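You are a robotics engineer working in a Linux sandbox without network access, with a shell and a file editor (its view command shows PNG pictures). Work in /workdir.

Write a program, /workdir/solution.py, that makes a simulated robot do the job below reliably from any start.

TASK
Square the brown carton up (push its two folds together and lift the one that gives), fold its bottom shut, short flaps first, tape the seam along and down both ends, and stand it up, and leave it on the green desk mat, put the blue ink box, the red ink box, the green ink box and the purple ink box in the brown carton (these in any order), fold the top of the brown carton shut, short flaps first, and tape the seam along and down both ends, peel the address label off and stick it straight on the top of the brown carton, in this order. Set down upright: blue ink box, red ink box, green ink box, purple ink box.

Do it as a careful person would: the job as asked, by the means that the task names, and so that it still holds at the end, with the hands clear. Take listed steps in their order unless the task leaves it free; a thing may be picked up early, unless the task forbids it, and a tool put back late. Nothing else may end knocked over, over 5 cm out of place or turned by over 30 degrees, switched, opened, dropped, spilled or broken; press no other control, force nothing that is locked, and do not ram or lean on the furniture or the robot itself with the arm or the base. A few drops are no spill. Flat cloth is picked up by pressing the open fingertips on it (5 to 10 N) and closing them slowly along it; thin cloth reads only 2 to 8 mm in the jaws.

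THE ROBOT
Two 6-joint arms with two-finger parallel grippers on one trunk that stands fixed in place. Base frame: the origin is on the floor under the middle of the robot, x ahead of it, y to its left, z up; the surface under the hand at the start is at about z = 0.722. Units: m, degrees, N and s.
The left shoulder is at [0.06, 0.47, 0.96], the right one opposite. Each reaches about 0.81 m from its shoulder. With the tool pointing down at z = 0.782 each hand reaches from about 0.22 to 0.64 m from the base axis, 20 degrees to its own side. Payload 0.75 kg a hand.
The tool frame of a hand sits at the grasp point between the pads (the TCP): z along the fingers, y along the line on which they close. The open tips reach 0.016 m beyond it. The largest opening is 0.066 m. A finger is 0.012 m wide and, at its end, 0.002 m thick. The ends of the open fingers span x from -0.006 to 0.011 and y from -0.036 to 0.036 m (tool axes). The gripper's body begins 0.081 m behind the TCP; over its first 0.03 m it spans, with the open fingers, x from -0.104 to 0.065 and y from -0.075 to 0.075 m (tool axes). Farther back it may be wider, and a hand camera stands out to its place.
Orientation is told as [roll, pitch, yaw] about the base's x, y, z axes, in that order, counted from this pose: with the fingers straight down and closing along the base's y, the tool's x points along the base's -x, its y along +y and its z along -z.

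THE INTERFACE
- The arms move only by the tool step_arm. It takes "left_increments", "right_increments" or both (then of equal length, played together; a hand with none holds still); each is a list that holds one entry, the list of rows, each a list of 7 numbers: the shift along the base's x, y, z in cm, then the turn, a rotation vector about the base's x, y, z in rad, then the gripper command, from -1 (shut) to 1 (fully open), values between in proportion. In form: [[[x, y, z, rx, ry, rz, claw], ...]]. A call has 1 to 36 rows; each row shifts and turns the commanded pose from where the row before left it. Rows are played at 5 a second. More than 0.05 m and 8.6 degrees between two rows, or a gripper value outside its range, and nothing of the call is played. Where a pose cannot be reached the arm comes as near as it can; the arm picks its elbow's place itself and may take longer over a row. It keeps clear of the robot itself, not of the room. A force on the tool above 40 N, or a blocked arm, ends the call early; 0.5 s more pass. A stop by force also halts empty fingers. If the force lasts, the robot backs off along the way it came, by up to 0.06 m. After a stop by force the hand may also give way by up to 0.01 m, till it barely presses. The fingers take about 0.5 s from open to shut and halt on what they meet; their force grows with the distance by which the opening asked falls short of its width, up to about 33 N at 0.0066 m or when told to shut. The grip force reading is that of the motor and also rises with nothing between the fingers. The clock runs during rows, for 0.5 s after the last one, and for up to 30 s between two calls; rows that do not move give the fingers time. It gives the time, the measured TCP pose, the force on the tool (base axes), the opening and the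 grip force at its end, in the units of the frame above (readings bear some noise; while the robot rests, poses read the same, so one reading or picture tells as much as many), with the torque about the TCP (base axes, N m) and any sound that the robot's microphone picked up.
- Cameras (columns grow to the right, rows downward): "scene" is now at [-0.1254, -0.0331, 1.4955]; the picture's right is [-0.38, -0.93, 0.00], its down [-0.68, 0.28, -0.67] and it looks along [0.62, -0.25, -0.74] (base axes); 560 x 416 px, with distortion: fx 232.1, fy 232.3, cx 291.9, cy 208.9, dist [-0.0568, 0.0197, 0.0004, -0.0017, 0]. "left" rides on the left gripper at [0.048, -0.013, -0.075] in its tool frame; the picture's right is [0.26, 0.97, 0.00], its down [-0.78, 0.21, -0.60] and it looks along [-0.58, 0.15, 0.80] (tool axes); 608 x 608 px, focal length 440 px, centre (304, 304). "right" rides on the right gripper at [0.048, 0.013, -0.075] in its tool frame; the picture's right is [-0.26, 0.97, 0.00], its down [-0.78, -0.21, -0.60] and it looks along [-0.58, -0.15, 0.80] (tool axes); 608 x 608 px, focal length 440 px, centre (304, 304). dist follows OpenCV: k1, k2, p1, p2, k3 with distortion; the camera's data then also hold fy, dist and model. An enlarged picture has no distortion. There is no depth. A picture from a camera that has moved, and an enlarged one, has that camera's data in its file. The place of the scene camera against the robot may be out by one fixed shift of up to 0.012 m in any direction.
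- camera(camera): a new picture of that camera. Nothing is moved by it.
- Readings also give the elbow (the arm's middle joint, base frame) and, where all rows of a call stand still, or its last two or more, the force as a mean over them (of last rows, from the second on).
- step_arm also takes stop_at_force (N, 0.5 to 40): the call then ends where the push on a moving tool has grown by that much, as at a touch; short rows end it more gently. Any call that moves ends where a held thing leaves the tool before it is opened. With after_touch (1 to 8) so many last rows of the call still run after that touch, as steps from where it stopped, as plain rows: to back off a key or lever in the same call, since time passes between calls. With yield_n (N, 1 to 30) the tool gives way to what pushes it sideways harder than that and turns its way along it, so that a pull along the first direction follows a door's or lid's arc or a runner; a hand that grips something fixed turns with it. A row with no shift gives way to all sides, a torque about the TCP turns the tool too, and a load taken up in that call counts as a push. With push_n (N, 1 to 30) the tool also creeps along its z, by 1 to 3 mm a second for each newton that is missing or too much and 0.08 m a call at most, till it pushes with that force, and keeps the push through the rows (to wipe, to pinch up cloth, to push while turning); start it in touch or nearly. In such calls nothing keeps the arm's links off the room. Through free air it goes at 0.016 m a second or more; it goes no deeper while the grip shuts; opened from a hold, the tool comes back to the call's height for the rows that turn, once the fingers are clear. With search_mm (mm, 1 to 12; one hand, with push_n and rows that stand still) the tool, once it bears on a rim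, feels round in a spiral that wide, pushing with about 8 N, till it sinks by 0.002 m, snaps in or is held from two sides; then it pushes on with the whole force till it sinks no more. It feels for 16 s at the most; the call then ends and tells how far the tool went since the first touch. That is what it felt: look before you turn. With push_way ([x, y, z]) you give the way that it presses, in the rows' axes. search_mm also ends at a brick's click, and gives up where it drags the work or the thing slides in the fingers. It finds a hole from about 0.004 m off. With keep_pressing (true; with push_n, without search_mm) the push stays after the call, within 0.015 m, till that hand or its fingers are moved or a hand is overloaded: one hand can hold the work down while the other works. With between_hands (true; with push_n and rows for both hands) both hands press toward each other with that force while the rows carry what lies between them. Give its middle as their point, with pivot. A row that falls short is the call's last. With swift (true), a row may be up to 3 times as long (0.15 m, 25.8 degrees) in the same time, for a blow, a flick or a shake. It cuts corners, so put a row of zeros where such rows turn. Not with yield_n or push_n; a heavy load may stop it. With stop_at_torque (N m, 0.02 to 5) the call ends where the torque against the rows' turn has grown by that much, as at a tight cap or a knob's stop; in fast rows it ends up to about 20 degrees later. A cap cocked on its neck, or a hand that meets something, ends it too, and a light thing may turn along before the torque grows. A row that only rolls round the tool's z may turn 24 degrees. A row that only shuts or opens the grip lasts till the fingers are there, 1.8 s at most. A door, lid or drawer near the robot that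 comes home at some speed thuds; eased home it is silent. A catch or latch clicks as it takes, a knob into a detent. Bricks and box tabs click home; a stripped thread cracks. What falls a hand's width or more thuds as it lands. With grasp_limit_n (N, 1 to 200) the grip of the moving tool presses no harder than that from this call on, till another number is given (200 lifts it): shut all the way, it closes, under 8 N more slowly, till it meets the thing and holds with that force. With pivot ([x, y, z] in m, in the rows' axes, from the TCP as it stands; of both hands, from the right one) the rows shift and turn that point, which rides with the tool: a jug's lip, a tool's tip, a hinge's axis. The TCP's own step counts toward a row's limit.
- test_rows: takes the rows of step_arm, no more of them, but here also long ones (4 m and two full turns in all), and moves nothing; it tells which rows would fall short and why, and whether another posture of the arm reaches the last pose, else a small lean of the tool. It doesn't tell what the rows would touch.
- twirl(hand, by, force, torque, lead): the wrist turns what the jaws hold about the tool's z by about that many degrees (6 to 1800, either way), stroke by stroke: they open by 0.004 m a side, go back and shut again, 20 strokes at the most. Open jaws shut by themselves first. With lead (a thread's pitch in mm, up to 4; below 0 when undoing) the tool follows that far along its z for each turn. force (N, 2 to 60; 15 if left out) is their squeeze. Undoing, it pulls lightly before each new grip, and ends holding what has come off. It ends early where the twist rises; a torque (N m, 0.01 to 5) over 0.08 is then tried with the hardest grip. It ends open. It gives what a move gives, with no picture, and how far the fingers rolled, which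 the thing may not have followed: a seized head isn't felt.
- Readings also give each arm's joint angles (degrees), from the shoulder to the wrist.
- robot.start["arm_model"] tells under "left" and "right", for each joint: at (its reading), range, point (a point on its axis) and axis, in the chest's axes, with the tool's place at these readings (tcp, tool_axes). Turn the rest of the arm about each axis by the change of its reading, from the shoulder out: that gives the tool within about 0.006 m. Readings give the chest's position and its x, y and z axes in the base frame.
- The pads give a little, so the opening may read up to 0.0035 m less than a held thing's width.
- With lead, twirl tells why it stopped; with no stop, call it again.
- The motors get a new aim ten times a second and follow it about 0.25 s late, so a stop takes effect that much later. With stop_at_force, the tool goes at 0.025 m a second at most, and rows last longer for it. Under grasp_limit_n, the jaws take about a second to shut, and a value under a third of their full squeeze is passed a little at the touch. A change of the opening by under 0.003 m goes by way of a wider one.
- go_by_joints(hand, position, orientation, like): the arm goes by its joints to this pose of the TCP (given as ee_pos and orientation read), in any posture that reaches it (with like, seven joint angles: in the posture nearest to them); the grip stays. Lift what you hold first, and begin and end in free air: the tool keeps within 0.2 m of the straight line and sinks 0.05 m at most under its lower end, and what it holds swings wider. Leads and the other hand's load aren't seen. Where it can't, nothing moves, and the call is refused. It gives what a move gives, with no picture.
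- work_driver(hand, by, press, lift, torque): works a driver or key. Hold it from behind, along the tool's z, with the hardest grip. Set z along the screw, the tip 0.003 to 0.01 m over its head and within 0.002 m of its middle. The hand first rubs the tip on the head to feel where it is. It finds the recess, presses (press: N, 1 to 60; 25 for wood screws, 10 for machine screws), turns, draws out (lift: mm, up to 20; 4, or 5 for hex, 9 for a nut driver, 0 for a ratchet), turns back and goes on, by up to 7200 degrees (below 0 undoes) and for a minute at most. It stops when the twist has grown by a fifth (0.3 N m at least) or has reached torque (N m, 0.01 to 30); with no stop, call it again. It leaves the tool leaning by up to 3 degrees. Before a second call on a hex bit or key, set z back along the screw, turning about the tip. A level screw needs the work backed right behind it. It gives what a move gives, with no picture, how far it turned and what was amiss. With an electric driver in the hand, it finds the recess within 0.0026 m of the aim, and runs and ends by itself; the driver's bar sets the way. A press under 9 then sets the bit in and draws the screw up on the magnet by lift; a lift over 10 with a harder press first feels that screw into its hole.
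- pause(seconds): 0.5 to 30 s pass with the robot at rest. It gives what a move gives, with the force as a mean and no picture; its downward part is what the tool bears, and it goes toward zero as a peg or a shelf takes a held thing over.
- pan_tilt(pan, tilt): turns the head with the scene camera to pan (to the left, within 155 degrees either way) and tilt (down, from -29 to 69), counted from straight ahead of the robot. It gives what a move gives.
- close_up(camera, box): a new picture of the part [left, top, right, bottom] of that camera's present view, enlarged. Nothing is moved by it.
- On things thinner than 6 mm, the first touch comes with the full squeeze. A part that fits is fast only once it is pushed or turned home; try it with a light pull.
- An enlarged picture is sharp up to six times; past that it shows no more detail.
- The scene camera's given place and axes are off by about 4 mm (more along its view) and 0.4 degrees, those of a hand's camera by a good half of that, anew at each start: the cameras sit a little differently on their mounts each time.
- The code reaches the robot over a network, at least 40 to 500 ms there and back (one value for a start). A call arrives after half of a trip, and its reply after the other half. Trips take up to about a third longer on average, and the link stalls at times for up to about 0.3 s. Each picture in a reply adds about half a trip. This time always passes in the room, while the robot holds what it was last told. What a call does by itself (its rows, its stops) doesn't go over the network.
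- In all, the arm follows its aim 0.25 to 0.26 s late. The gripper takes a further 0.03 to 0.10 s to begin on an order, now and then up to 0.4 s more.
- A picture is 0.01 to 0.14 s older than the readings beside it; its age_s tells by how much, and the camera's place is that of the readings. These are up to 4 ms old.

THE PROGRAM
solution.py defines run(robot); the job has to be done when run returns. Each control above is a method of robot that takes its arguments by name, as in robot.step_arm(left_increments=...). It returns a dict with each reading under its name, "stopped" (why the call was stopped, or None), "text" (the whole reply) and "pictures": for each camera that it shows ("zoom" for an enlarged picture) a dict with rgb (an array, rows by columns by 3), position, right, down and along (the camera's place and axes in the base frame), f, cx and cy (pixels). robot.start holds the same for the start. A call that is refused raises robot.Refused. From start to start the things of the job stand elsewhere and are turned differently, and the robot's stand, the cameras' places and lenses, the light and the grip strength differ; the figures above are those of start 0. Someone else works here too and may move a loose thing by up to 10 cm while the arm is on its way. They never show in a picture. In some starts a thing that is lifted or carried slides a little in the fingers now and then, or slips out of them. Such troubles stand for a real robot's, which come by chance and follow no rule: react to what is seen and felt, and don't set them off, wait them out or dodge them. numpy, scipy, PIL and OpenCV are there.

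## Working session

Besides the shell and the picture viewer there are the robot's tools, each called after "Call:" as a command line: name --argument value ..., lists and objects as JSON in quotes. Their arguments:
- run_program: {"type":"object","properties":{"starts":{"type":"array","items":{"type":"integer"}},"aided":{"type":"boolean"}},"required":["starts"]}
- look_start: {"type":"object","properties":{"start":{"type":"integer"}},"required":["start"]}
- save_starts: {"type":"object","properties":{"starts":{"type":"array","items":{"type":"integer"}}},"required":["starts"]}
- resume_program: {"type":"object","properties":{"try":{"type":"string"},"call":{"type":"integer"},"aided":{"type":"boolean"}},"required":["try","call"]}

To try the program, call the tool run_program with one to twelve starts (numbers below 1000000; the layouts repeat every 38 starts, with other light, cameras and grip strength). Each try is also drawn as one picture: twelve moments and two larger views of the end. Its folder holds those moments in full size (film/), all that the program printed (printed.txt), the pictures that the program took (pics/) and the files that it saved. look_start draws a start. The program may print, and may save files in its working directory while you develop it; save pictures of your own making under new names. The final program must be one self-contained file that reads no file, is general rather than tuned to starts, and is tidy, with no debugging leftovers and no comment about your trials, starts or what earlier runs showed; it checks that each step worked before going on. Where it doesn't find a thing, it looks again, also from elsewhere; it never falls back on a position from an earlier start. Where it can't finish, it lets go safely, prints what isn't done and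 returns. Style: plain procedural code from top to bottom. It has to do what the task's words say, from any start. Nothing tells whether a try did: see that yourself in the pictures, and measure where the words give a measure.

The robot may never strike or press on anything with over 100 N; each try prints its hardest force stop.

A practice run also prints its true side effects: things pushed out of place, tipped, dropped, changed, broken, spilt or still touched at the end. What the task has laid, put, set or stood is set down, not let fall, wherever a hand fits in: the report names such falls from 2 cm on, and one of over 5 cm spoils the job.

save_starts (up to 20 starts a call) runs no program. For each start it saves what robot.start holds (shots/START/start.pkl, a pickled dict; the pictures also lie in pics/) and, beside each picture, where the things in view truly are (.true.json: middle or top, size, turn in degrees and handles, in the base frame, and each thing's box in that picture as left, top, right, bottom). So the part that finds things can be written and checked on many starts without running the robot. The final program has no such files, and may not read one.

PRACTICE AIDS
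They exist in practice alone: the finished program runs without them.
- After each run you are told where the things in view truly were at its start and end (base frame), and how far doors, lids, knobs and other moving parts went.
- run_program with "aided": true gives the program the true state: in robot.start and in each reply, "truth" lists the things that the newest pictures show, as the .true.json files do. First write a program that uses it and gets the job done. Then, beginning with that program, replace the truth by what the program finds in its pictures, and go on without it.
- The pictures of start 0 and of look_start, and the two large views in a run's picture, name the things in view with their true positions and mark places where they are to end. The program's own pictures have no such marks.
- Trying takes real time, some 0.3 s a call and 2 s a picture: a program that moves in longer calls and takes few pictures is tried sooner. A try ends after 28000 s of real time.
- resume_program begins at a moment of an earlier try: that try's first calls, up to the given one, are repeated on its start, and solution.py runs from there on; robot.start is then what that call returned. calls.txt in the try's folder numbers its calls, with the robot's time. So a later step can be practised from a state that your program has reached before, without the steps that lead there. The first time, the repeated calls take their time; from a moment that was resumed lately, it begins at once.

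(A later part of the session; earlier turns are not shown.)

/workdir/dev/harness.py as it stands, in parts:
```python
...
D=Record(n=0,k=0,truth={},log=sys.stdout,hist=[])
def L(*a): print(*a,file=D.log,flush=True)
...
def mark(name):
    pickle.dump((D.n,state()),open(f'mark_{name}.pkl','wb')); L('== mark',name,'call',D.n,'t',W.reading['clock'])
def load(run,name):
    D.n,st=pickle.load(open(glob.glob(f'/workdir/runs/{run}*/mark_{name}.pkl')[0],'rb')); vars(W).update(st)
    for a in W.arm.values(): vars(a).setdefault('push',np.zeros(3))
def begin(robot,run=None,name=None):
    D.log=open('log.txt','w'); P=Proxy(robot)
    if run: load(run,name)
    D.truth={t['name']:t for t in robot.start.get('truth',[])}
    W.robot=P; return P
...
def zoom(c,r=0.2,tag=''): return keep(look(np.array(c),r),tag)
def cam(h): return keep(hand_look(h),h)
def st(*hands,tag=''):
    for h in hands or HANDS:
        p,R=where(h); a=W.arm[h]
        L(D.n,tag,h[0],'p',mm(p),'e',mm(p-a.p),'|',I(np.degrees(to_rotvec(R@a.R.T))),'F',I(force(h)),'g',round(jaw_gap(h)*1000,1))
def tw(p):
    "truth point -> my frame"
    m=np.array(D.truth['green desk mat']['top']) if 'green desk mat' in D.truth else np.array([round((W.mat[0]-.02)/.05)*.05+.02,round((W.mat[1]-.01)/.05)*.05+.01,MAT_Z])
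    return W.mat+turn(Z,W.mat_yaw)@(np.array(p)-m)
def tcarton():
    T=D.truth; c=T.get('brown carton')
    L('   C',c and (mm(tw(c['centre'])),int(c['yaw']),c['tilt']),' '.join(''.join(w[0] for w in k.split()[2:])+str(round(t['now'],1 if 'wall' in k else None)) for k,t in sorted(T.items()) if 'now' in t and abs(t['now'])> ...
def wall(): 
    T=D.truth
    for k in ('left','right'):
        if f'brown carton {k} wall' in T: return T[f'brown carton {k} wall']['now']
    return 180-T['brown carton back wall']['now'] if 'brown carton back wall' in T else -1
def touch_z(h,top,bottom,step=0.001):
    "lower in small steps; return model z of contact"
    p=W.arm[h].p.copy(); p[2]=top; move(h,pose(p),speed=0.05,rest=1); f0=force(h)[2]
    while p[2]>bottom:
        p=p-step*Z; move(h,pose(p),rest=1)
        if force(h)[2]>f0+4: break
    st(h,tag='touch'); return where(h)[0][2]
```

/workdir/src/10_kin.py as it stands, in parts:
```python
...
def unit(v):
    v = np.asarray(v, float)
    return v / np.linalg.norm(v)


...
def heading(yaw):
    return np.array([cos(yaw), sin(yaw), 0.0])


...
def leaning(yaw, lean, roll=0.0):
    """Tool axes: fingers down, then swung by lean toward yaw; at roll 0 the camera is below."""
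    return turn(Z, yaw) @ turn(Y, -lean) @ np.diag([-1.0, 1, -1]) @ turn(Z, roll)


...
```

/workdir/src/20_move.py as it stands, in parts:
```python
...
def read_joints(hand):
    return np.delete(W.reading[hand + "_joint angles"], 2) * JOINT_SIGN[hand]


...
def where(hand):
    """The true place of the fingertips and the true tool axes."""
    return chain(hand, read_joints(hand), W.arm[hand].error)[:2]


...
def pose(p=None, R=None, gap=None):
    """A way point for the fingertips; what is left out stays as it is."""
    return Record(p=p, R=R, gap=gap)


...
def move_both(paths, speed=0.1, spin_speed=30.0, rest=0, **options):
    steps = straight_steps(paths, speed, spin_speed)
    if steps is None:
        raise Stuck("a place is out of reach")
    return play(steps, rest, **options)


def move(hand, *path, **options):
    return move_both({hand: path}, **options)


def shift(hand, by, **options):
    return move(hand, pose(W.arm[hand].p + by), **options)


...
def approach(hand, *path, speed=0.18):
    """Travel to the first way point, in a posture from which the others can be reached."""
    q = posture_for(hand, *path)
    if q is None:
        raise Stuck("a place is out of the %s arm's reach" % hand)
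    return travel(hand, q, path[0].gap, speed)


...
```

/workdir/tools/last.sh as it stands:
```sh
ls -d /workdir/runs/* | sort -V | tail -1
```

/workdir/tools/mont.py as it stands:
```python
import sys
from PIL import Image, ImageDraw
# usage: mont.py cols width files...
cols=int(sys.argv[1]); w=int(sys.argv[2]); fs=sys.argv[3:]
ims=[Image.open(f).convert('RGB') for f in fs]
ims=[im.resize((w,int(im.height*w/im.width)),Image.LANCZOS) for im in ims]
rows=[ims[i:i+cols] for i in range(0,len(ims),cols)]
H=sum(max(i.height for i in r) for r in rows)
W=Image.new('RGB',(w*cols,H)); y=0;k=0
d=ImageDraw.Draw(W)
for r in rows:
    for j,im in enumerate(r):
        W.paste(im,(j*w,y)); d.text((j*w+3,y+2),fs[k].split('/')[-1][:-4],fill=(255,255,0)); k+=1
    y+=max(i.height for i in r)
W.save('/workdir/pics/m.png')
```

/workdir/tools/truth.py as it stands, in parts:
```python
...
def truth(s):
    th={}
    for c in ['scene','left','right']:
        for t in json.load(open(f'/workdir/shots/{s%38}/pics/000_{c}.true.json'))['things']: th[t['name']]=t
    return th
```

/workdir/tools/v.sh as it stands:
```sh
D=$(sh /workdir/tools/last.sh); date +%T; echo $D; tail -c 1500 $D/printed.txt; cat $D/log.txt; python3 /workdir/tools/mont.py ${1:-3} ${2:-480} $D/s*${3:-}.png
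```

Call:
resume_program --try "012_start18" --call 58 --aided true

```text
start 18: the program ran to its end; ended at 190 s after 53 calls; force stops 0; side effects: ink carton is still touched; ink carton right is still touched; picture: runs/015_start18/film.png
truly, at the start (base frame, m): brown carton middle [0.472, -0.085, 0.724], turned -96.0 degrees; green desk mat top [0.47, -0.09, 0.722], turned -90.0 degrees; blue ink box middle [0.378, 0.166, 0.751], turned 46.0 degrees; brown carton inside top [0.423, -0.08, 0.795], turned -96.0 degrees; red ink box middle [0.362, 0.252, 0.751], turned -64.0 degrees; green ink box middle [0.514, 0.183, 0.751], turned -73.0 degrees; purple ink box middle [0.451, 0.26, 0.751], turned 61.0 degrees; address label middle [0.629, 0.224, 0.795], turned -110.0 degrees; brown carton left bottom flap middle [0.389, -0.046, 0.73], turned to 0.0 degrees (shut 90.0, open 0.0); brown carton front bottom flap middle [0.382, -0.076, 0.724], turned to 0.0 degrees (shut 90.0, open 0.0); brown carton left wall middle [0.476, -0.056, 0.73], turned to 2.0 degrees (shut 90.0, open 0.0); brown carton back bottom flap middle [0.367, -0.215, 0.733], turned to 0.0 degrees (shut 90.0, open 0.0); brown carton back wall middle [0.457, -0.225, 0.733], turned to 178.0 degrees (shut 90.0, open 0.0); brown carton left top flap middle [0.563, -0.065, 0.73], turned to 0.0 degrees (shut 90.0, open 0.0); brown carton front top flap middle [0.563, -0.095, 0.724], turned to 0.0 degrees (shut 90.0, open 0.0); brown carton back top flap middle [0.548, -0.234, 0.733], turned to 0.0 degrees (shut 90.0, open 0.0)
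truly, at the end (base frame, m): brown carton middle [0.414, -0.088, 0.73], turned -103.0 degrees; green desk mat top [0.47, -0.09, 0.722], turned -90.0 degrees; blue ink box middle [0.378, 0.166, 0.751], turned 46.0 degrees; brown carton inside top [0.367, -0.072, 0.802], turned -103.0 degrees; red ink box middle [0.362, 0.252, 0.751], turned -64.0 degrees; green ink box middle [0.514, 0.183, 0.751], turned -73.0 degrees; purple ink box middle [0.451, 0.26, 0.751], turned 61.0 degrees; address label middle [0.629, 0.224, 0.795], turned -110.0 degrees; brown carton left wall middle [0.421, -0.059, 0.734], turned to 2.0 degrees (shut 90.0, open 0.0); brown carton back wall middle [0.382, -0.224, 0.748], turned to 178.0 degrees (shut 90.0, open 0.0); brown carton left bottom flap middle [0.336, -0.038, 0.734], turned to 0.0 degrees (shut 90.0, open 0.0); brown carton left top flap middle [0.506, -0.079, 0.734], turned to 0.0 degrees (shut 90.0, open 0.0); brown carton front bottom flap middle [0.326, -0.067, 0.73], turned to 0.1 degrees (shut 90.0, open 0.0); brown carton back bottom flap middle [0.293, -0.203, 0.748], turned to 0.0 degrees (shut 90.0, open 0.0); brown carton back top flap middle [0.471, -0.245, 0.748], turned to 0.0 degrees (shut 90.0, open 0.0); brown carton front top flap middle [0.503, -0.109, 0.73], turned to 0.0 degrees (shut 90.0, open 0.0)
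truly, parts that move: brown carton left bottom flap turns from 90 (shut) to 0 (open) degrees: 0 at the start, 0 to 0 on the way, 0 at the end; brown carton front bottom flap turns from 90 (shut) to 0 (open) degrees: 0 at the start, 0 to 0.1 on the way, 0.1 at the end; brown carton left wall turns from 90 (shut) to 0 (open) degrees: 2 at the start, 2 to 2 on the way, 2 at the end; brown carton back bottom flap turns from 90 (shut) to 0 (open) degrees: 0 at the start, 0 to 0 on the way, 0 at the end; brown carton back wall turns from 90 (shut) to 0 (open) degrees: 178 at the start, 178 to 178 on the way, 178 at the end; brown carton left top flap turns from 90 (shut) to 0 (open) degrees: 0 at the start, 0 to 0 on the way, 0 at the end; brown carton front top flap turns from 90 (shut) to 0 (open) degrees: 0 at the start, 0 to 0 on the way, 0 at the end; brown carton back top flap turns from 90 (shut) to 0 (open) degrees: 0 at the start, 0 to 0 on the way, 0 at the end
```

```bash
cd /workdir && sh tools/v.sh 4 400
```

```text
03:03:04
/workdir/runs/015_start18
66 touch r p 464 -155 735 e 1 0 2 | 0 0 0 F -3 -2 8 g 65.9
68  r p 369 -146 735 e 5 0 3 | 0 0 0 F 7 6 -2 g 65.9
   C ('416 -85 724', -104, 0) 
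83 touch l p 439 -6 738 e 2 -2 7 | 0 0 0 F -8 10 8 g 65.9
91 touch r p 362 -303 733 e 0 -1 -1 | 0 0 0 F -7 -4 12 g 65.9
touch 0.7265739845171197 0.7220746685892009
93  l p 435 -13 739 e 1 2 1 | 0 0 0 F -10 10 2 g 65.9
93  r p 365 -292 735 e 1 -1 -1 | 0 0 0 F -3 -2 2 g 65.9
94  l p 426 -20 739 e -8 -6 1 | 0 0 -1 F -3 8 3 g 65.9
94  r p 364 -289 735 e 0 3 -1 | 0 0 0 F -4 -4 2 g 65.9
   C ('415 -89 724', -104, 0) bw178.0 lw2.0
== mark sq call 97 t 176.4
98  l p 426 -21 739 e -8 -7 0 | 0 0 -1 F 3 7 1 g 65.9
98  r p 365 -289 739 e 0 2 -2 | 0 0 0 F 2 -7 -7 g 65.9
   C ('415 -89 725', -104, 1) bw178.0 lw2.0
100  l p 426 -22 739 e -7 -8 1 | 0 0 0 F 8 4 2 g 65.9
100  r p 366 -289 747 e 1 2 -1 | 0 0 0 F 3 -8 -8 g 65.9
   C ('415 -89 727', -104, 2) bw178.0 lw2.0
102  l p 426 -21 738 e -8 -7 0 | 0 0 -1 F 6 12 0 g 65.9
102  r p 364 -289 755 e 0 3 -1 | 0 0 0 F 2 -11 -7 g 65.9
   C ('415 -89 730', -104, 3) bw178.0 lw2.0
104  l p 425 -21 737 e -9 -7 -1 | 0 0 -1 F -3 24 1 g 66.1
104  r p 364 -288 756 e -1 4 0 | 0 0 0 F 2 -14 -6 g 66.1
   C ('414 -89 730', -103, 4) bw178.0 lw2.0
106  l p 425 -21 737 e -9 -7 -1 | 0 0 0 F 1 23 2 g 66.1
106  r p 364 -288 756 e -1 3 -1 | 0 0 0 F 1 -16 -6 g 66.1
   C ('413 -89 730', -104, 4) bw178.0 lw2.0
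  !! 108 step_arm stopped in row 3 (left hand): the arm was blocked (hand on something outside); the commanded pose is now the measured one
108  l p 425 -21 738 e 0 0 0 | 0 0 0 F -7 7 2 g 65.9
108  r p 364 -289 756 e 0 0 0 | 0 0 0 F -1 0 1 g 65.9
   C ('413 -89 730', -103, 4) bw178.0 lw2.0
== mark open call 111 t 189.3
```

View /workdir/pics/m.png

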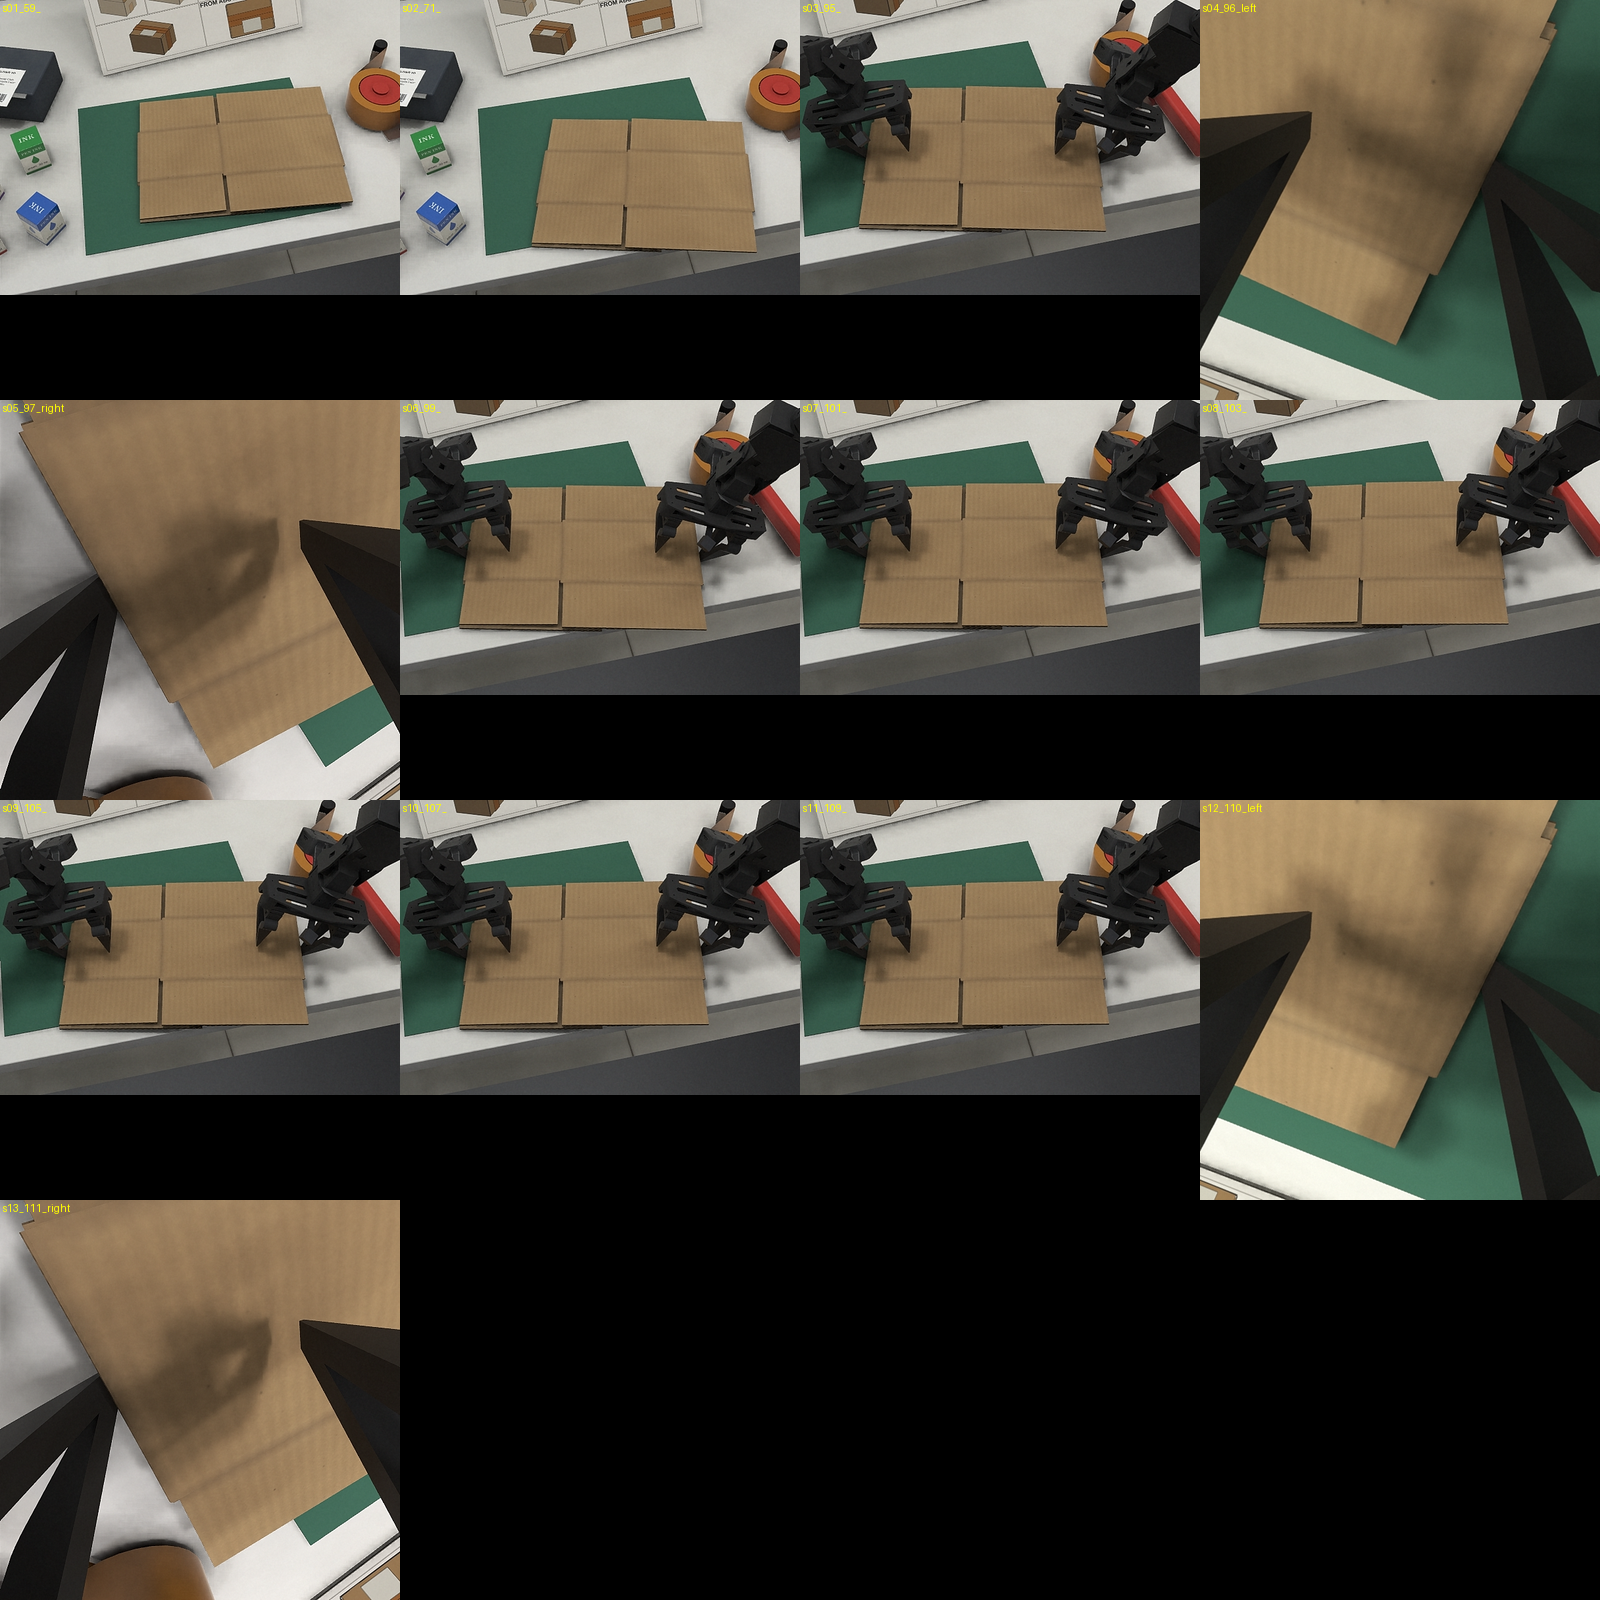

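```bash
cd /workdir && cat > /tmp/a.py <<'E'
import sys; sys.path.insert(0,'/workdir/dev')
from harness import *
for f in ['s03_95_','s10_107_']:
    v,T,s=pickle.load(open(f'/workdir/runs/015_start18/{f}.pkl','rb')); vars(W).update(s)
    for h in HANDS: print(h,read_joints(h),W.arm[h].q, W.arm[h].error[:6])
s=pickle.load(open('/workdir/shots/18/start.pkl','rb'))
print([(j.get('name'),j['range']) for j in s['arm_model']['left']['joints']] if 'joints' in s['arm_model']['left'] else s['arm_model']['left'])
E
python3 /tmp/a.py
cat >> dev/harness.py <<'E'
def tipof(R,way): # offset of the centre when the finger on the other side is at 0
    y=R[:,1]*np.sign(R[:,1]@way); return 0.033*y
def flat():
    c=D.truth['brown carton']; a=c['yaw']; u=heading(a)
    O=tw(c['centre']); O[2]=0.722
    return a,u,heading(a+90),O-0.1*u,O+0.1*u,O+0.24*u
E
cat > solution.py <<'E'
import sys; sys.path.insert(0,'/workdir/dev')
from harness import *
def run(robot):
    P=begin(robot,'015','sq')
    for h in HANDS: W.arm[h].push=np.zeros(3)
    move_both({'left':[pose()],'right':[pose()]},rest=2)
    u=W.x.u
    move('left',pose(W.arm['left'].p-0.012*u),pose(W.arm['left'].p-0.015*u+0.06*Z))
    zoom(W.x.B,0.22); tcarton(); a,u,v,A,B,C=flat()
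    E=A+0.12*u-0.126*v
    RL=leaning(a+65,50,-90); w=heading(a+65); o=tipof(RL,w)
    approach('left',pose(E-0.02*w+0.04*Z+o,RL,OPEN))
    z=touch_z('left',0.729+o[2],0.715)-o[2]; L(z, read_joints('left')); E[2]=0.7285
    move('left',pose(E-0.02*w+o),pose(E-0.003*w+o),speed=0.03,rest=1); st('left'); cam('left')
    move('left',pose(E+0.025*w+o),speed=0.03,rest=1); st('left'); cam('left'); zoom(B,0.22); tcarton()
    mark('wedge')
    a,u,v,A,B,C=flat()
    W.arm['left'].push=-8*Z; shift('left',-0.002*Z,rest=1)
    oR=tipof(W.arm['right'].R,-u)
    for th in (2,8,14,22,32,45):
        W.arm['right'].push=-3*u
        move('right',pose(B+0.14*(cos(th)*u+sin(th)*Z)-0.002*Z+oR),speed=0.03,rest=2); st()
        zoom(B,0.22); tcarton()
    mark('open')
E
```

```text
left [-49.4  62.4  49.1 -13.8  59.2 -22.7] [-48.444  62.415  49.305 -13.919  58.888 -22.309] [ 1.662 -0.439  0.057 -5.682  0.144 -1.733]
right [ 22.3  25.3 129.   47.   22.7  -9.8] [ 21.896  24.943 129.254  46.685  22.786  -9.472] [-0.889 -0.154  0.305  3.732 -1.392 -2.213]
left [-49.4  62.5  49.5 -14.3  58.6 -22.6] [-48.444  62.415  49.305 -13.919  58.888 -22.309] [ 1.662 -0.439  0.057 -5.682  0.144 -1.733]
right [ 22.5  21.3 129.4  40.8  24.9  -2.6] [ 21.892  21.163 129.426  40.324  25.24   -2.588] [-0.889 -0.154  0.305  3.732 -1.392 -2.213]
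{'at': [34.7, 4.25, 0.0, 85.92, 0.11, 90.77, 34.54], 'range': [[-175.0, 175.0], [-104.0, 70.0], [0.0, 0.0], [2.0, 178.0], [-175.0, 175.0], [-105.0, 126.0], [-175.0, 175.0]], 'point': [[0.06, 0.47, -0.048], [0.06, 0.47, 0.0], [0.06, 0.47, 0.0], [0.1271, 0.4235, 0.2948], [0.2915, 0.3097, 0.2942], [0.3737, 0.2527, 0.2939], [0.3722, 0.2536, 0.1891]], 'axis': [[0.0, 0.0, -1.0], [0.5693, 0.8221, 0.0], [0.0, 0.0, 0.0], [0.5693, 0.8221, 0.0], [-0.8221, 0.5693, 0.003], [0.5693, 0.8221, -0.0019], [0.0145, -0.0077, 0.9999]], 'slides': [False, False, False, False, False, False, False], 'tcp': [0.3709, 0.2543, 0.0942], 'tool_axes': [[-0.9999, 0.002, 0.0137], [0.0021, 1.0, 0.0077], [-0.0137, 0.0077, -0.9999]]}
```

Call:
resume_program --try "015_start18" --call 97 --aided true

```text
start 18: the program ran to its end; ended at 210 s after 28 calls; force stops 0; side effects: none; picture: runs/016_start18/film.png
truly, at the start (base frame, m): brown carton middle [0.472, -0.085, 0.724], turned -96.0 degrees; green desk mat top [0.47, -0.09, 0.722], turned -90.0 degrees; blue ink box middle [0.378, 0.166, 0.751], turned 46.0 degrees; brown carton inside top [0.423, -0.08, 0.795], turned -96.0 degrees; red ink box middle [0.362, 0.252, 0.751], turned -64.0 degrees; green ink box middle [0.514, 0.183, 0.751], turned -73.0 degrees; purple ink box middle [0.451, 0.26, 0.751], turned 61.0 degrees; address label middle [0.629, 0.224, 0.795], turned -110.0 degrees; brown carton left bottom flap middle [0.389, -0.046, 0.73], turned to 0.0 degrees (shut 90.0, open 0.0); brown carton front bottom flap middle [0.382, -0.076, 0.724], turned to 0.0 degrees (shut 90.0, open 0.0); brown carton left wall middle [0.476, -0.056, 0.73], turned to 2.0 degrees (shut 90.0, open 0.0); brown carton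 back bottom flap middle [0.367, -0.215, 0.733], turned to 0.0 degrees (shut 90.0, open 0.0); brown carton back wall middle [0.457, -0.225, 0.733], turned to 178.0 degrees (shut 90.0, open 0.0); brown carton left top flap middle [0.563, -0.065, 0.73], turned to 0.0 degrees (shut 90.0, open 0.0); brown carton front top flap middle [0.563, -0.095, 0.724], turned to 0.0 degrees (shut 90.0, open 0.0); brown carton back top flap middle [0.548, -0.234, 0.733], turned to 0.0 degrees (shut 90.0, open 0.0)
truly, at the end (base frame, m): brown carton middle [0.417, -0.084, 0.724], turned -103.0 degrees; green desk mat top [0.47, -0.09, 0.722], turned -90.0 degrees; blue ink box middle [0.378, 0.166, 0.751], turned 46.0 degrees; brown carton inside top [0.369, -0.072, 0.795], turned -103.0 degrees; green ink box middle [0.514, 0.183, 0.751], turned -73.0 degrees; purple ink box middle [0.451, 0.26, 0.751], turned 61.0 degrees; address label middle [0.629, 0.224, 0.795], turned -110.0 degrees; brown carton front bottom flap middle [0.328, -0.063, 0.724], turned to 0.1 degrees (shut 90.0, open 0.0); brown carton left bottom flap middle [0.339, -0.034, 0.73], turned to 0.0 degrees (shut 90.0, open 0.0); brown carton back bottom flap middle [0.296, -0.199, 0.733], turned to 0.0 degrees (shut 90.0, open 0.0); brown carton back wall middle [0.385, -0.22, 0.733], turned to 178.0 degrees (shut 90.0, open 0.0); brown carton left wall middle [0.424, -0.055, 0.73], turned to 2.0 degrees (shut 90.0, open 0.0); brown carton back top flap middle [0.474, -0.241, 0.733], turned to 0.0 degrees (shut 90.0, open 0.0); brown carton front top flap middle [0.506, -0.105, 0.724], turned to 0.0 degrees (shut 90.0, open 0.0); brown carton left top flap middle [0.509, -0.075, 0.73], turned to 0.0 degrees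 (shut 90.0, open 0.0); red tape gun middle [0.473, -0.433, 0.749], turned 7.0 degrees
truly, parts that move: brown carton left bottom flap turns from 90 (shut) to 0 (open) degrees: 0 at the start, 0 to 0 on the way, 0 at the end; brown carton front bottom flap turns from 90 (shut) to 0 (open) degrees: 0 at the start, 0 to 0.1 on the way, 0.1 at the end; brown carton left wall turns from 90 (shut) to 0 (open) degrees: 2 at the start, 2 to 2 on the way, 2 at the end; brown carton back bottom flap turns from 90 (shut) to 0 (open) degrees: 0 at the start, 0 to 0 on the way, 0 at the end; brown carton back wall turns from 90 (shut) to 0 (open) degrees: 178 at the start, 178 to 178 on the way, 178 at the end; brown carton left top flap turns from 90 (shut) to 0 (open) degrees: 0 at the start, 0 to 0 on the way, 0 at the end; brown carton front top flap turns from 90 (shut) to 0 (open) degrees: 0 at the start, 0 to 0 on the way, 0 at the end; brown carton back top flap turns from 90 (shut) to 0 (open) degrees: 0 at the start, 0 to 0 on the way, 0 at the end
```

```bash
cd /workdir && sh tools/v.sh 4 400
```

```text
03:08:06
/workdir/runs/016_start18
   C ('415 -89 724', -104, 0) bw178.0 lw2.0
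  !! 101 step_arm left hand out of reach, approached as far as the arm can: row 17 (row 17: the arm would meet the robot's body; short by 0.011 m and 3.0 degrees)
  !! 102 step_arm left hand out of reach, approached as far as the arm can: row 1 (row 1: the arm would meet the robot's body; short by 0.017 m and 1.0 degrees)
107 touch l p 296 -92 794 e 7 -13 45 | -2 0 -3 F -1 2 2 g 65.9
0.7685130672159105 [-77.6  44.1  90.6 -82.5 -25.2 -23.7]
108  l p 306 -101 798 e 4 -12 44 | -1 0 -3 F -3 8 4 g 65.9
110  l p 328 -120 798 e 4 -13 44 | -1 0 -3 F -2 8 4 g 65.9
   C ('415 -89 724', -104, 0) bw178.0 lw2.0
== mark wedge call 112 t 194.7
114  l p 327 -118 789 e 3 -11 37 | -1 1 -3 F 0 0 3 g 65.9
114  r p 364 -289 735 e 0 3 -1 | 0 0 0 F -2 -2 0 g 65.9
   C ('415 -89 724', -104, 0) bw178.0 lw2.0
116  l p 327 -118 789 e 3 -11 37 | -1 1 -3 F 0 0 3 g 65.9
116  r p 365 -287 751 e 1 4 0 | 0 0 1 F 1 1 -6 g 65.9
   C ('416 -85 724', -103, 0) bw178.0 lw2.0
118  l p 327 -118 788 e 3 -11 37 | -1 1 -3 F -1 1 2 g 65.9
118  r p 365 -285 764 e 0 3 -1 | 0 0 0 F 0 0 -6 g 65.9
   C ('416 -85 724', -103, 0) bw178.0 lw2.0
120  l p 327 -117 787 e 3 -10 36 | -1 1 -3 F 0 0 1 g 65.9
120  r p 365 -280 783 e -2 2 -1 | 0 0 0 F 1 1 -6 g 65.9
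   C ('416 -85 724', -103, 0) bw178.0 lw2.0
122  l p 327 -117 787 e 3 -10 36 | -1 1 -3 F -1 2 3 g 65.9
122  r p 369 -268 805 e -1 3 0 | 0 0 0 F 0 -1 -6 g 65.9
   C ('416 -85 724', -103, 0) bw178.0 lw2.0
124  l p 327 -117 787 e 3 -10 36 | -1 1 -3 F 0 1 2 g 65.9
124  r p 374 -249 829 e -1 3 -1 | 0 0 0 F 0 0 -6 g 65.9
   C ('416 -85 724', -103, 0) bw178.0 lw2.0
== mark open call 125 t 209.2
```

View /workdir/pics/m.png

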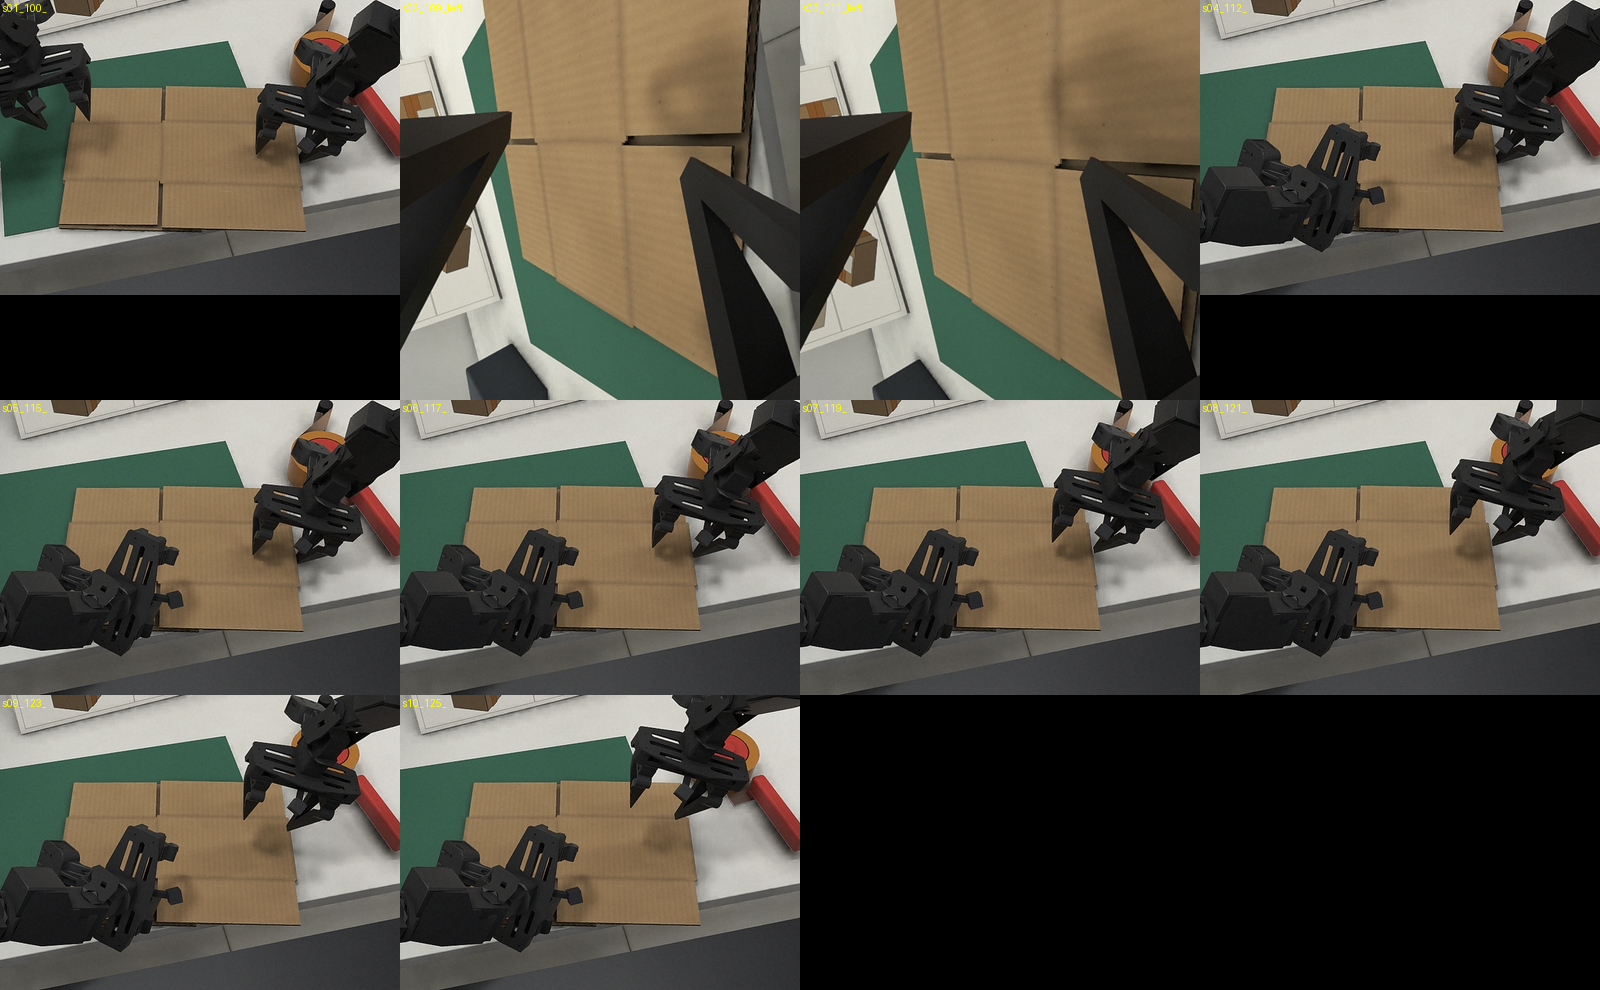

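```bash
cd /workdir && cat > solution.py <<'E'
import sys; sys.path.insert(0,'/workdir/dev')
from harness import *
def run(robot):
    P=begin(robot,'012','cal')
    zoom(W.mat,0.25); tcarton(); a,u,v,A,B,C=flat()
    E=A+0.12*u-0.126*v
    RL=leaning(a+65,50,-90); w=heading(a+65); o=tipof(RL,w)
    RR=leaning(a+180,20,90); oR=tipof(RR,-u)
    approach('right',pose(C-0.02*u+0.04*Z+oR,RR,OPEN)); move('right',pose(C-0.02*u+0.012*Z+oR),speed=0.03)
    approach('left',pose(E-0.02*w+0.04*Z+o,RL,OPEN))
    E[2]=0.722+0.004+0.0062
    move('left',pose(E-0.02*w+o),pose(E-0.003*w+o),speed=0.03,rest=1); st(); cam('left')
    move('left',pose(E+0.025*w+o),speed=0.03,rest=1); st(); cam('left'); zoom(B,0.22); tcarton()
    mark('wedge')
    a,u,v,A,B,C=flat()
    W.arm['left'].push=-8*Z; shift('left',-0.002*Z,rest=1)
    move('right',pose(C-0.02*u+0.025*Z+oR),pose(C+0.012*u+0.025*Z+oR),pose(C+0.012*u+0.003*Z+oR),speed=0.04)
    for th in (2,8,14,22,32,45):
        W.arm['right'].push=-3*u
        move('right',pose(B+0.14*(cos(th)*u+sin(th)*Z)-0.002*Z+oR),speed=0.03,rest=2); st()
        zoom(B,0.22); tcarton()
    mark('open')
E
```

```text
(no output)
```

Call:
resume_program --try "012_start18" --call 58 --aided true

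```text
start 18: the program ran to its end; ended at 155 s after 23 calls; force stops 0; side effects: ink carton front bottom is still touched; picture: runs/017_start18/film.png
truly, at the start (base frame, m): brown carton middle [0.472, -0.085, 0.724], turned -96.0 degrees; green desk mat top [0.47, -0.09, 0.722], turned -90.0 degrees; blue ink box middle [0.378, 0.166, 0.751], turned 46.0 degrees; brown carton inside top [0.423, -0.08, 0.795], turned -96.0 degrees; red ink box middle [0.362, 0.252, 0.751], turned -64.0 degrees; green ink box middle [0.514, 0.183, 0.751], turned -73.0 degrees; purple ink box middle [0.451, 0.26, 0.751], turned 61.0 degrees; address label middle [0.629, 0.224, 0.795], turned -110.0 degrees; brown carton left bottom flap middle [0.389, -0.046, 0.73], turned to 0.0 degrees (shut 90.0, open 0.0); brown carton front bottom flap middle [0.382, -0.076, 0.724], turned to 0.0 degrees (shut 90.0, open 0.0); brown carton left wall middle [0.476, -0.056, 0.73], turned to 2.0 degrees (shut 90.0, open 0.0); brown carton back bottom flap middle [0.367, -0.215, 0.733], turned to 0.0 degrees (shut 90.0, open 0.0); brown carton back wall middle [0.457, -0.225, 0.733], turned to 178.0 degrees (shut 90.0, open 0.0); brown carton left top flap middle [0.563, -0.065, 0.73], turned to 0.0 degrees (shut 90.0, open 0.0); brown carton front top flap middle [0.563, -0.095, 0.724], turned to 0.0 degrees (shut 90.0, open 0.0); brown carton back top flap middle [0.548, -0.234, 0.733], turned to 0.0 degrees (shut 90.0, open 0.0)
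truly, at the end (base frame, m): brown carton middle [0.486, -0.06, 0.732], turned -95.0 degrees; green desk mat top [0.47, -0.09, 0.722], turned -90.0 degrees; blue ink box middle [0.378, 0.166, 0.751], turned 46.0 degrees; brown carton inside top [0.439, -0.059, 0.806], turned -95.0 degrees; green ink box middle [0.514, 0.183, 0.751], turned -73.0 degrees; purple ink box middle [0.451, 0.26, 0.751], turned 61.0 degrees; address label middle [0.629, 0.224, 0.795], turned -110.0 degrees; brown carton front bottom flap middle [0.395, -0.052, 0.738], turned to 2.0 degrees (shut 90.0, open 0.0); brown carton back bottom flap middle [0.382, -0.191, 0.739], turned to 1.1 degrees (shut 90.0, open 0.0); brown carton left bottom flap middle [0.402, -0.022, 0.745], turned to -1.4 degrees (shut 90.0, open 0.0); brown carton right bottom flap middle [0.383, -0.221, 0.731], turned to -1.2 degrees (shut 90.0, open 0.0); brown carton back wall middle [0.473, -0.2, 0.736], turned to 177.5 degrees (shut 90.0, open 0.0); brown carton left wall middle [0.489, -0.03, 0.741], turned to 2.5 degrees (shut 90.0, open 0.0); brown carton back top flap middle [0.564, -0.208, 0.733], turned to -0.6 degrees (shut 90.0, open 0.0); red tape gun middle [0.473, -0.433, 0.749], turned 7.0 degrees; brown carton front top flap middle [0.577, -0.068, 0.729], turned to 0.9 degrees (shut 90.0, open 0.0)
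truly, parts that move: brown carton left bottom flap turns from 90 (shut) to 0 (open) degrees: 0 at the start, -2 to 0.5 on the way, -1.4 at the end; brown carton front bottom flap turns from 90 (shut) to 0 (open) degrees: 0 at the start, -0.2 to 2 on the way, 2 at the end; brown carton left wall turns from 90 (shut) to 0 (open) degrees: 2 at the start, 2 to 15.9 on the way, 2.5 at the end; brown carton back bottom flap turns from 90 (shut) to 0 (open) degrees: 0 at the start, 0 to 1.1 on the way, 1.1 at the end; brown carton back wall turns from 90 (shut) to 0 (open) degrees: 178 at the start, 164.1 to 178 on the way, 177.5 at the end; brown carton left top flap turns from 90 (shut) to 0 (open) degrees: 0 at the start, 0 to 0 on the way, 0 at the end; brown carton front top flap turns from 90 (shut) to 0 (open) degrees: 0 at the start, 0 to 0.9 on the way, 0.9 at the end; brown carton back top flap turns from 90 (shut) to 0 (open) degrees: 0 at the start, -0.6 to 0 on the way, -0.6 at the end
```

```bash
cd /workdir && sh tools/v.sh 4 400
```

```text
03:11:09
/workdir/runs/017_start18
   C ('471 -86 724', -96, 0) 
63  l p 360 -101 758 e 1 1 1 | 0 0 0 F -3 8 4 g 65.9
63  r p 450 -274 744 e -1 0 -1 | 0 0 0 F -1 -1 3 g 65.9
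65  l p 379 -117 757 e -4 0 -1 | 0 0 -1 F -4 10 4 g 65.9
65  r p 451 -276 744 e 0 -2 -1 | 0 0 0 F -2 -1 2 g 65.9
   C ('484 -91 727', -99, 2) bw178.0 lbf-2 lw2.0
== mark wedge call 67 t 137.4
70  l p 380 -117 755 e -3 -1 -1 | 0 0 0 F -3 5 10 g 65.4
70  r p 449 -294 736 e 0 3 0 | 0 0 0 F -6 -3 4 g 65.9
   C ('485 -91 724', -99, 0) bw178.0 lbf-2 lw2.0
72  l p 382 -117 755 e -2 0 -1 | 0 0 0 F -2 5 10 g 65.3
72  r p 451 -293 750 e 1 3 0 | 0 0 0 F 4 0 -8 g 65.9
   C ('486 -90 724', -99, 0) bw172.4 lw7.6
74  l p 382 -117 755 e -2 -1 0 | 0 0 0 F -4 6 11 g 65.3
74  r p 450 -292 763 e 0 1 -2 | 0 0 0 F 0 -1 -7 g 65.9
   C ('486 -90 728', -99, 2) bw169.0 lw11.0
76  l p 382 -117 756 e -1 -1 0 | 0 0 0 F -2 4 10 g 65.1
76  r p 451 -288 782 e -1 -1 -2 | 0 0 0 F 0 -2 -7 g 65.9
   C ('486 -89 735', -98, 5) bw164.1 lw15.9
78  l p 385 -117 757 e 1 -1 2 | 0 -1 -1 F -1 3 7 g 65.3
78  r p 456 -283 802 e 3 -7 -3 | 0 0 0 F 4 -4 -8 g 65.9
   C ('485 -81 765', -95, 20) bbf1 bw166.3 fbf1 lw13.7
80  l p 384 -115 751 e 0 1 -4 | 0 0 0 F 0 0 5 g 65.4
80  r p 455 -249 830 e -2 7 0 | 0 0 1 F 0 0 -4 g 65.9
   C ('485 -61 732', -95, 4) bbf1 btf-1 bw177.5 fbf2 lbf-1 lw2.5 rbf-1
== mark open call 81 t 154.7
```

View /workdir/pics/m.png

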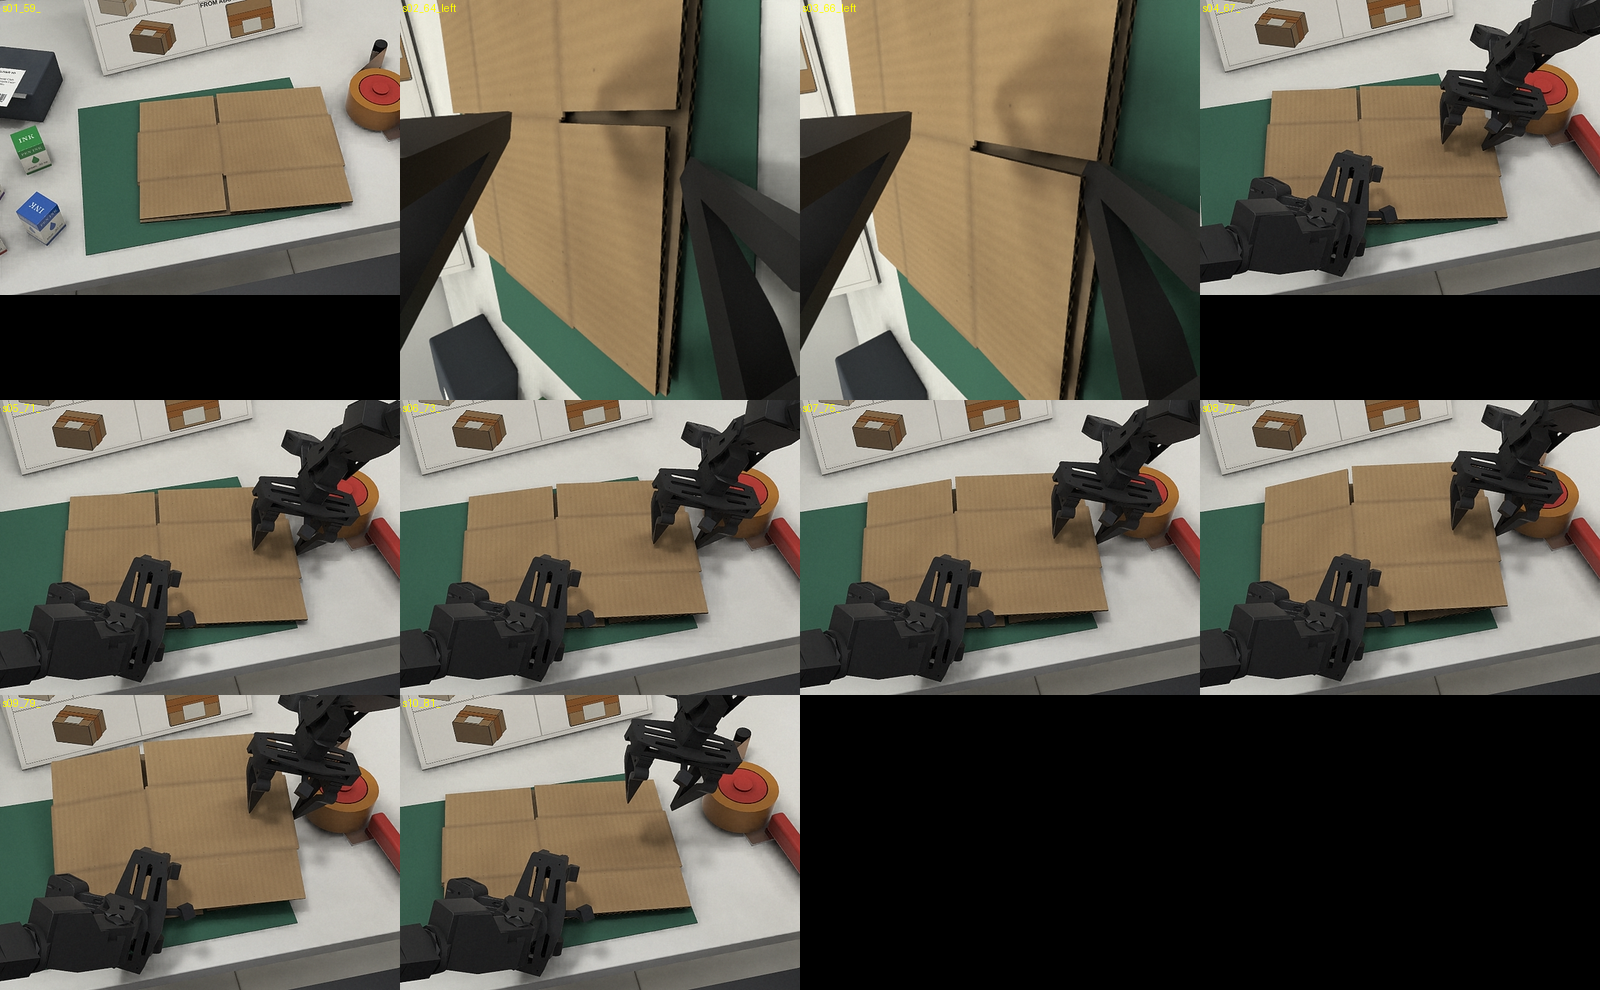

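```bash
cd /workdir && cat > solution.py <<'E'
import sys; sys.path.insert(0,'/workdir/dev')
from harness import *
def run(robot):
    P=begin(robot,'012','cal')
    zoom(W.mat,0.25); a,u,v,A,B,C=flat()
    approach('right',pose(np.array([0.50,-0.345,0.80]),leaning(0,0,0),0.0))
    move('right',pose(np.array([0.50,-0.345,0.745])),pose(np.array([0.47,-0.47,0.745])),pose(np.array([0.47,-0.46,0.82])),speed=0.08)
    RL=leaning(a,42,-90); RR=leaning(a+180,42,90)
    approach('right',pose(C+0.015*u+0.04*Z,RR,0.0))
    approach('left',pose(A-0.015*u+0.04*Z,RL,0.0))
    zs={}
    for h in HANDS:
        p=W.arm[h].p.copy(); p[2]=0.725; W.arm[h].push=-5*Z; move(h,pose(p),speed=0.03,rest=2); st(h); zs[h]=where(h)[0][2]
        W.arm[h].push=0*Z; p[2]=zs[h]; move(h,pose(p),rest=1)
    W.x=zs; zoom(B,0.3); mark('sq')
    for hc in (0.0075,0.009,0.0105,0.006,0.012):
        a,u,v,A,B,C=flat()
        pl=A-0.002*u; pl[2]=zs['left']; pr=C+0.002*u; pr[2]=zs['right']+hc
        move_both({'left':[pose(pl-0.008*u)],'right':[pose(pr+0.008*u)]},speed=0.03,rest=1)
        for F,up in ((0,0),(5,0),(12,0.005),(18,0.012)):
            d=unit(pr+up*Z-pl)
            W.arm['left'].push=F*d-2*Z; W.arm['right'].push=-F*d*1.15
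            ok=move_both({'left':[pose(pl)],'right':[pose(pr+up*Z)]},speed=0.03,rest=3)
        st(); zoom(B,0.22); tcarton()
        if wall()>3.5: mark('open'); cam('left');cam('right'); return
        for h in HANDS: W.arm[h].push=0*Z
        move_both({'left':[pose(pl),pose(pl-0.012*u)],'right':[pose(pr),pose(pr+0.012*u)]},speed=0.03,rest=1)
    cam('left');cam('right')
E
```

```text
(no output)
```

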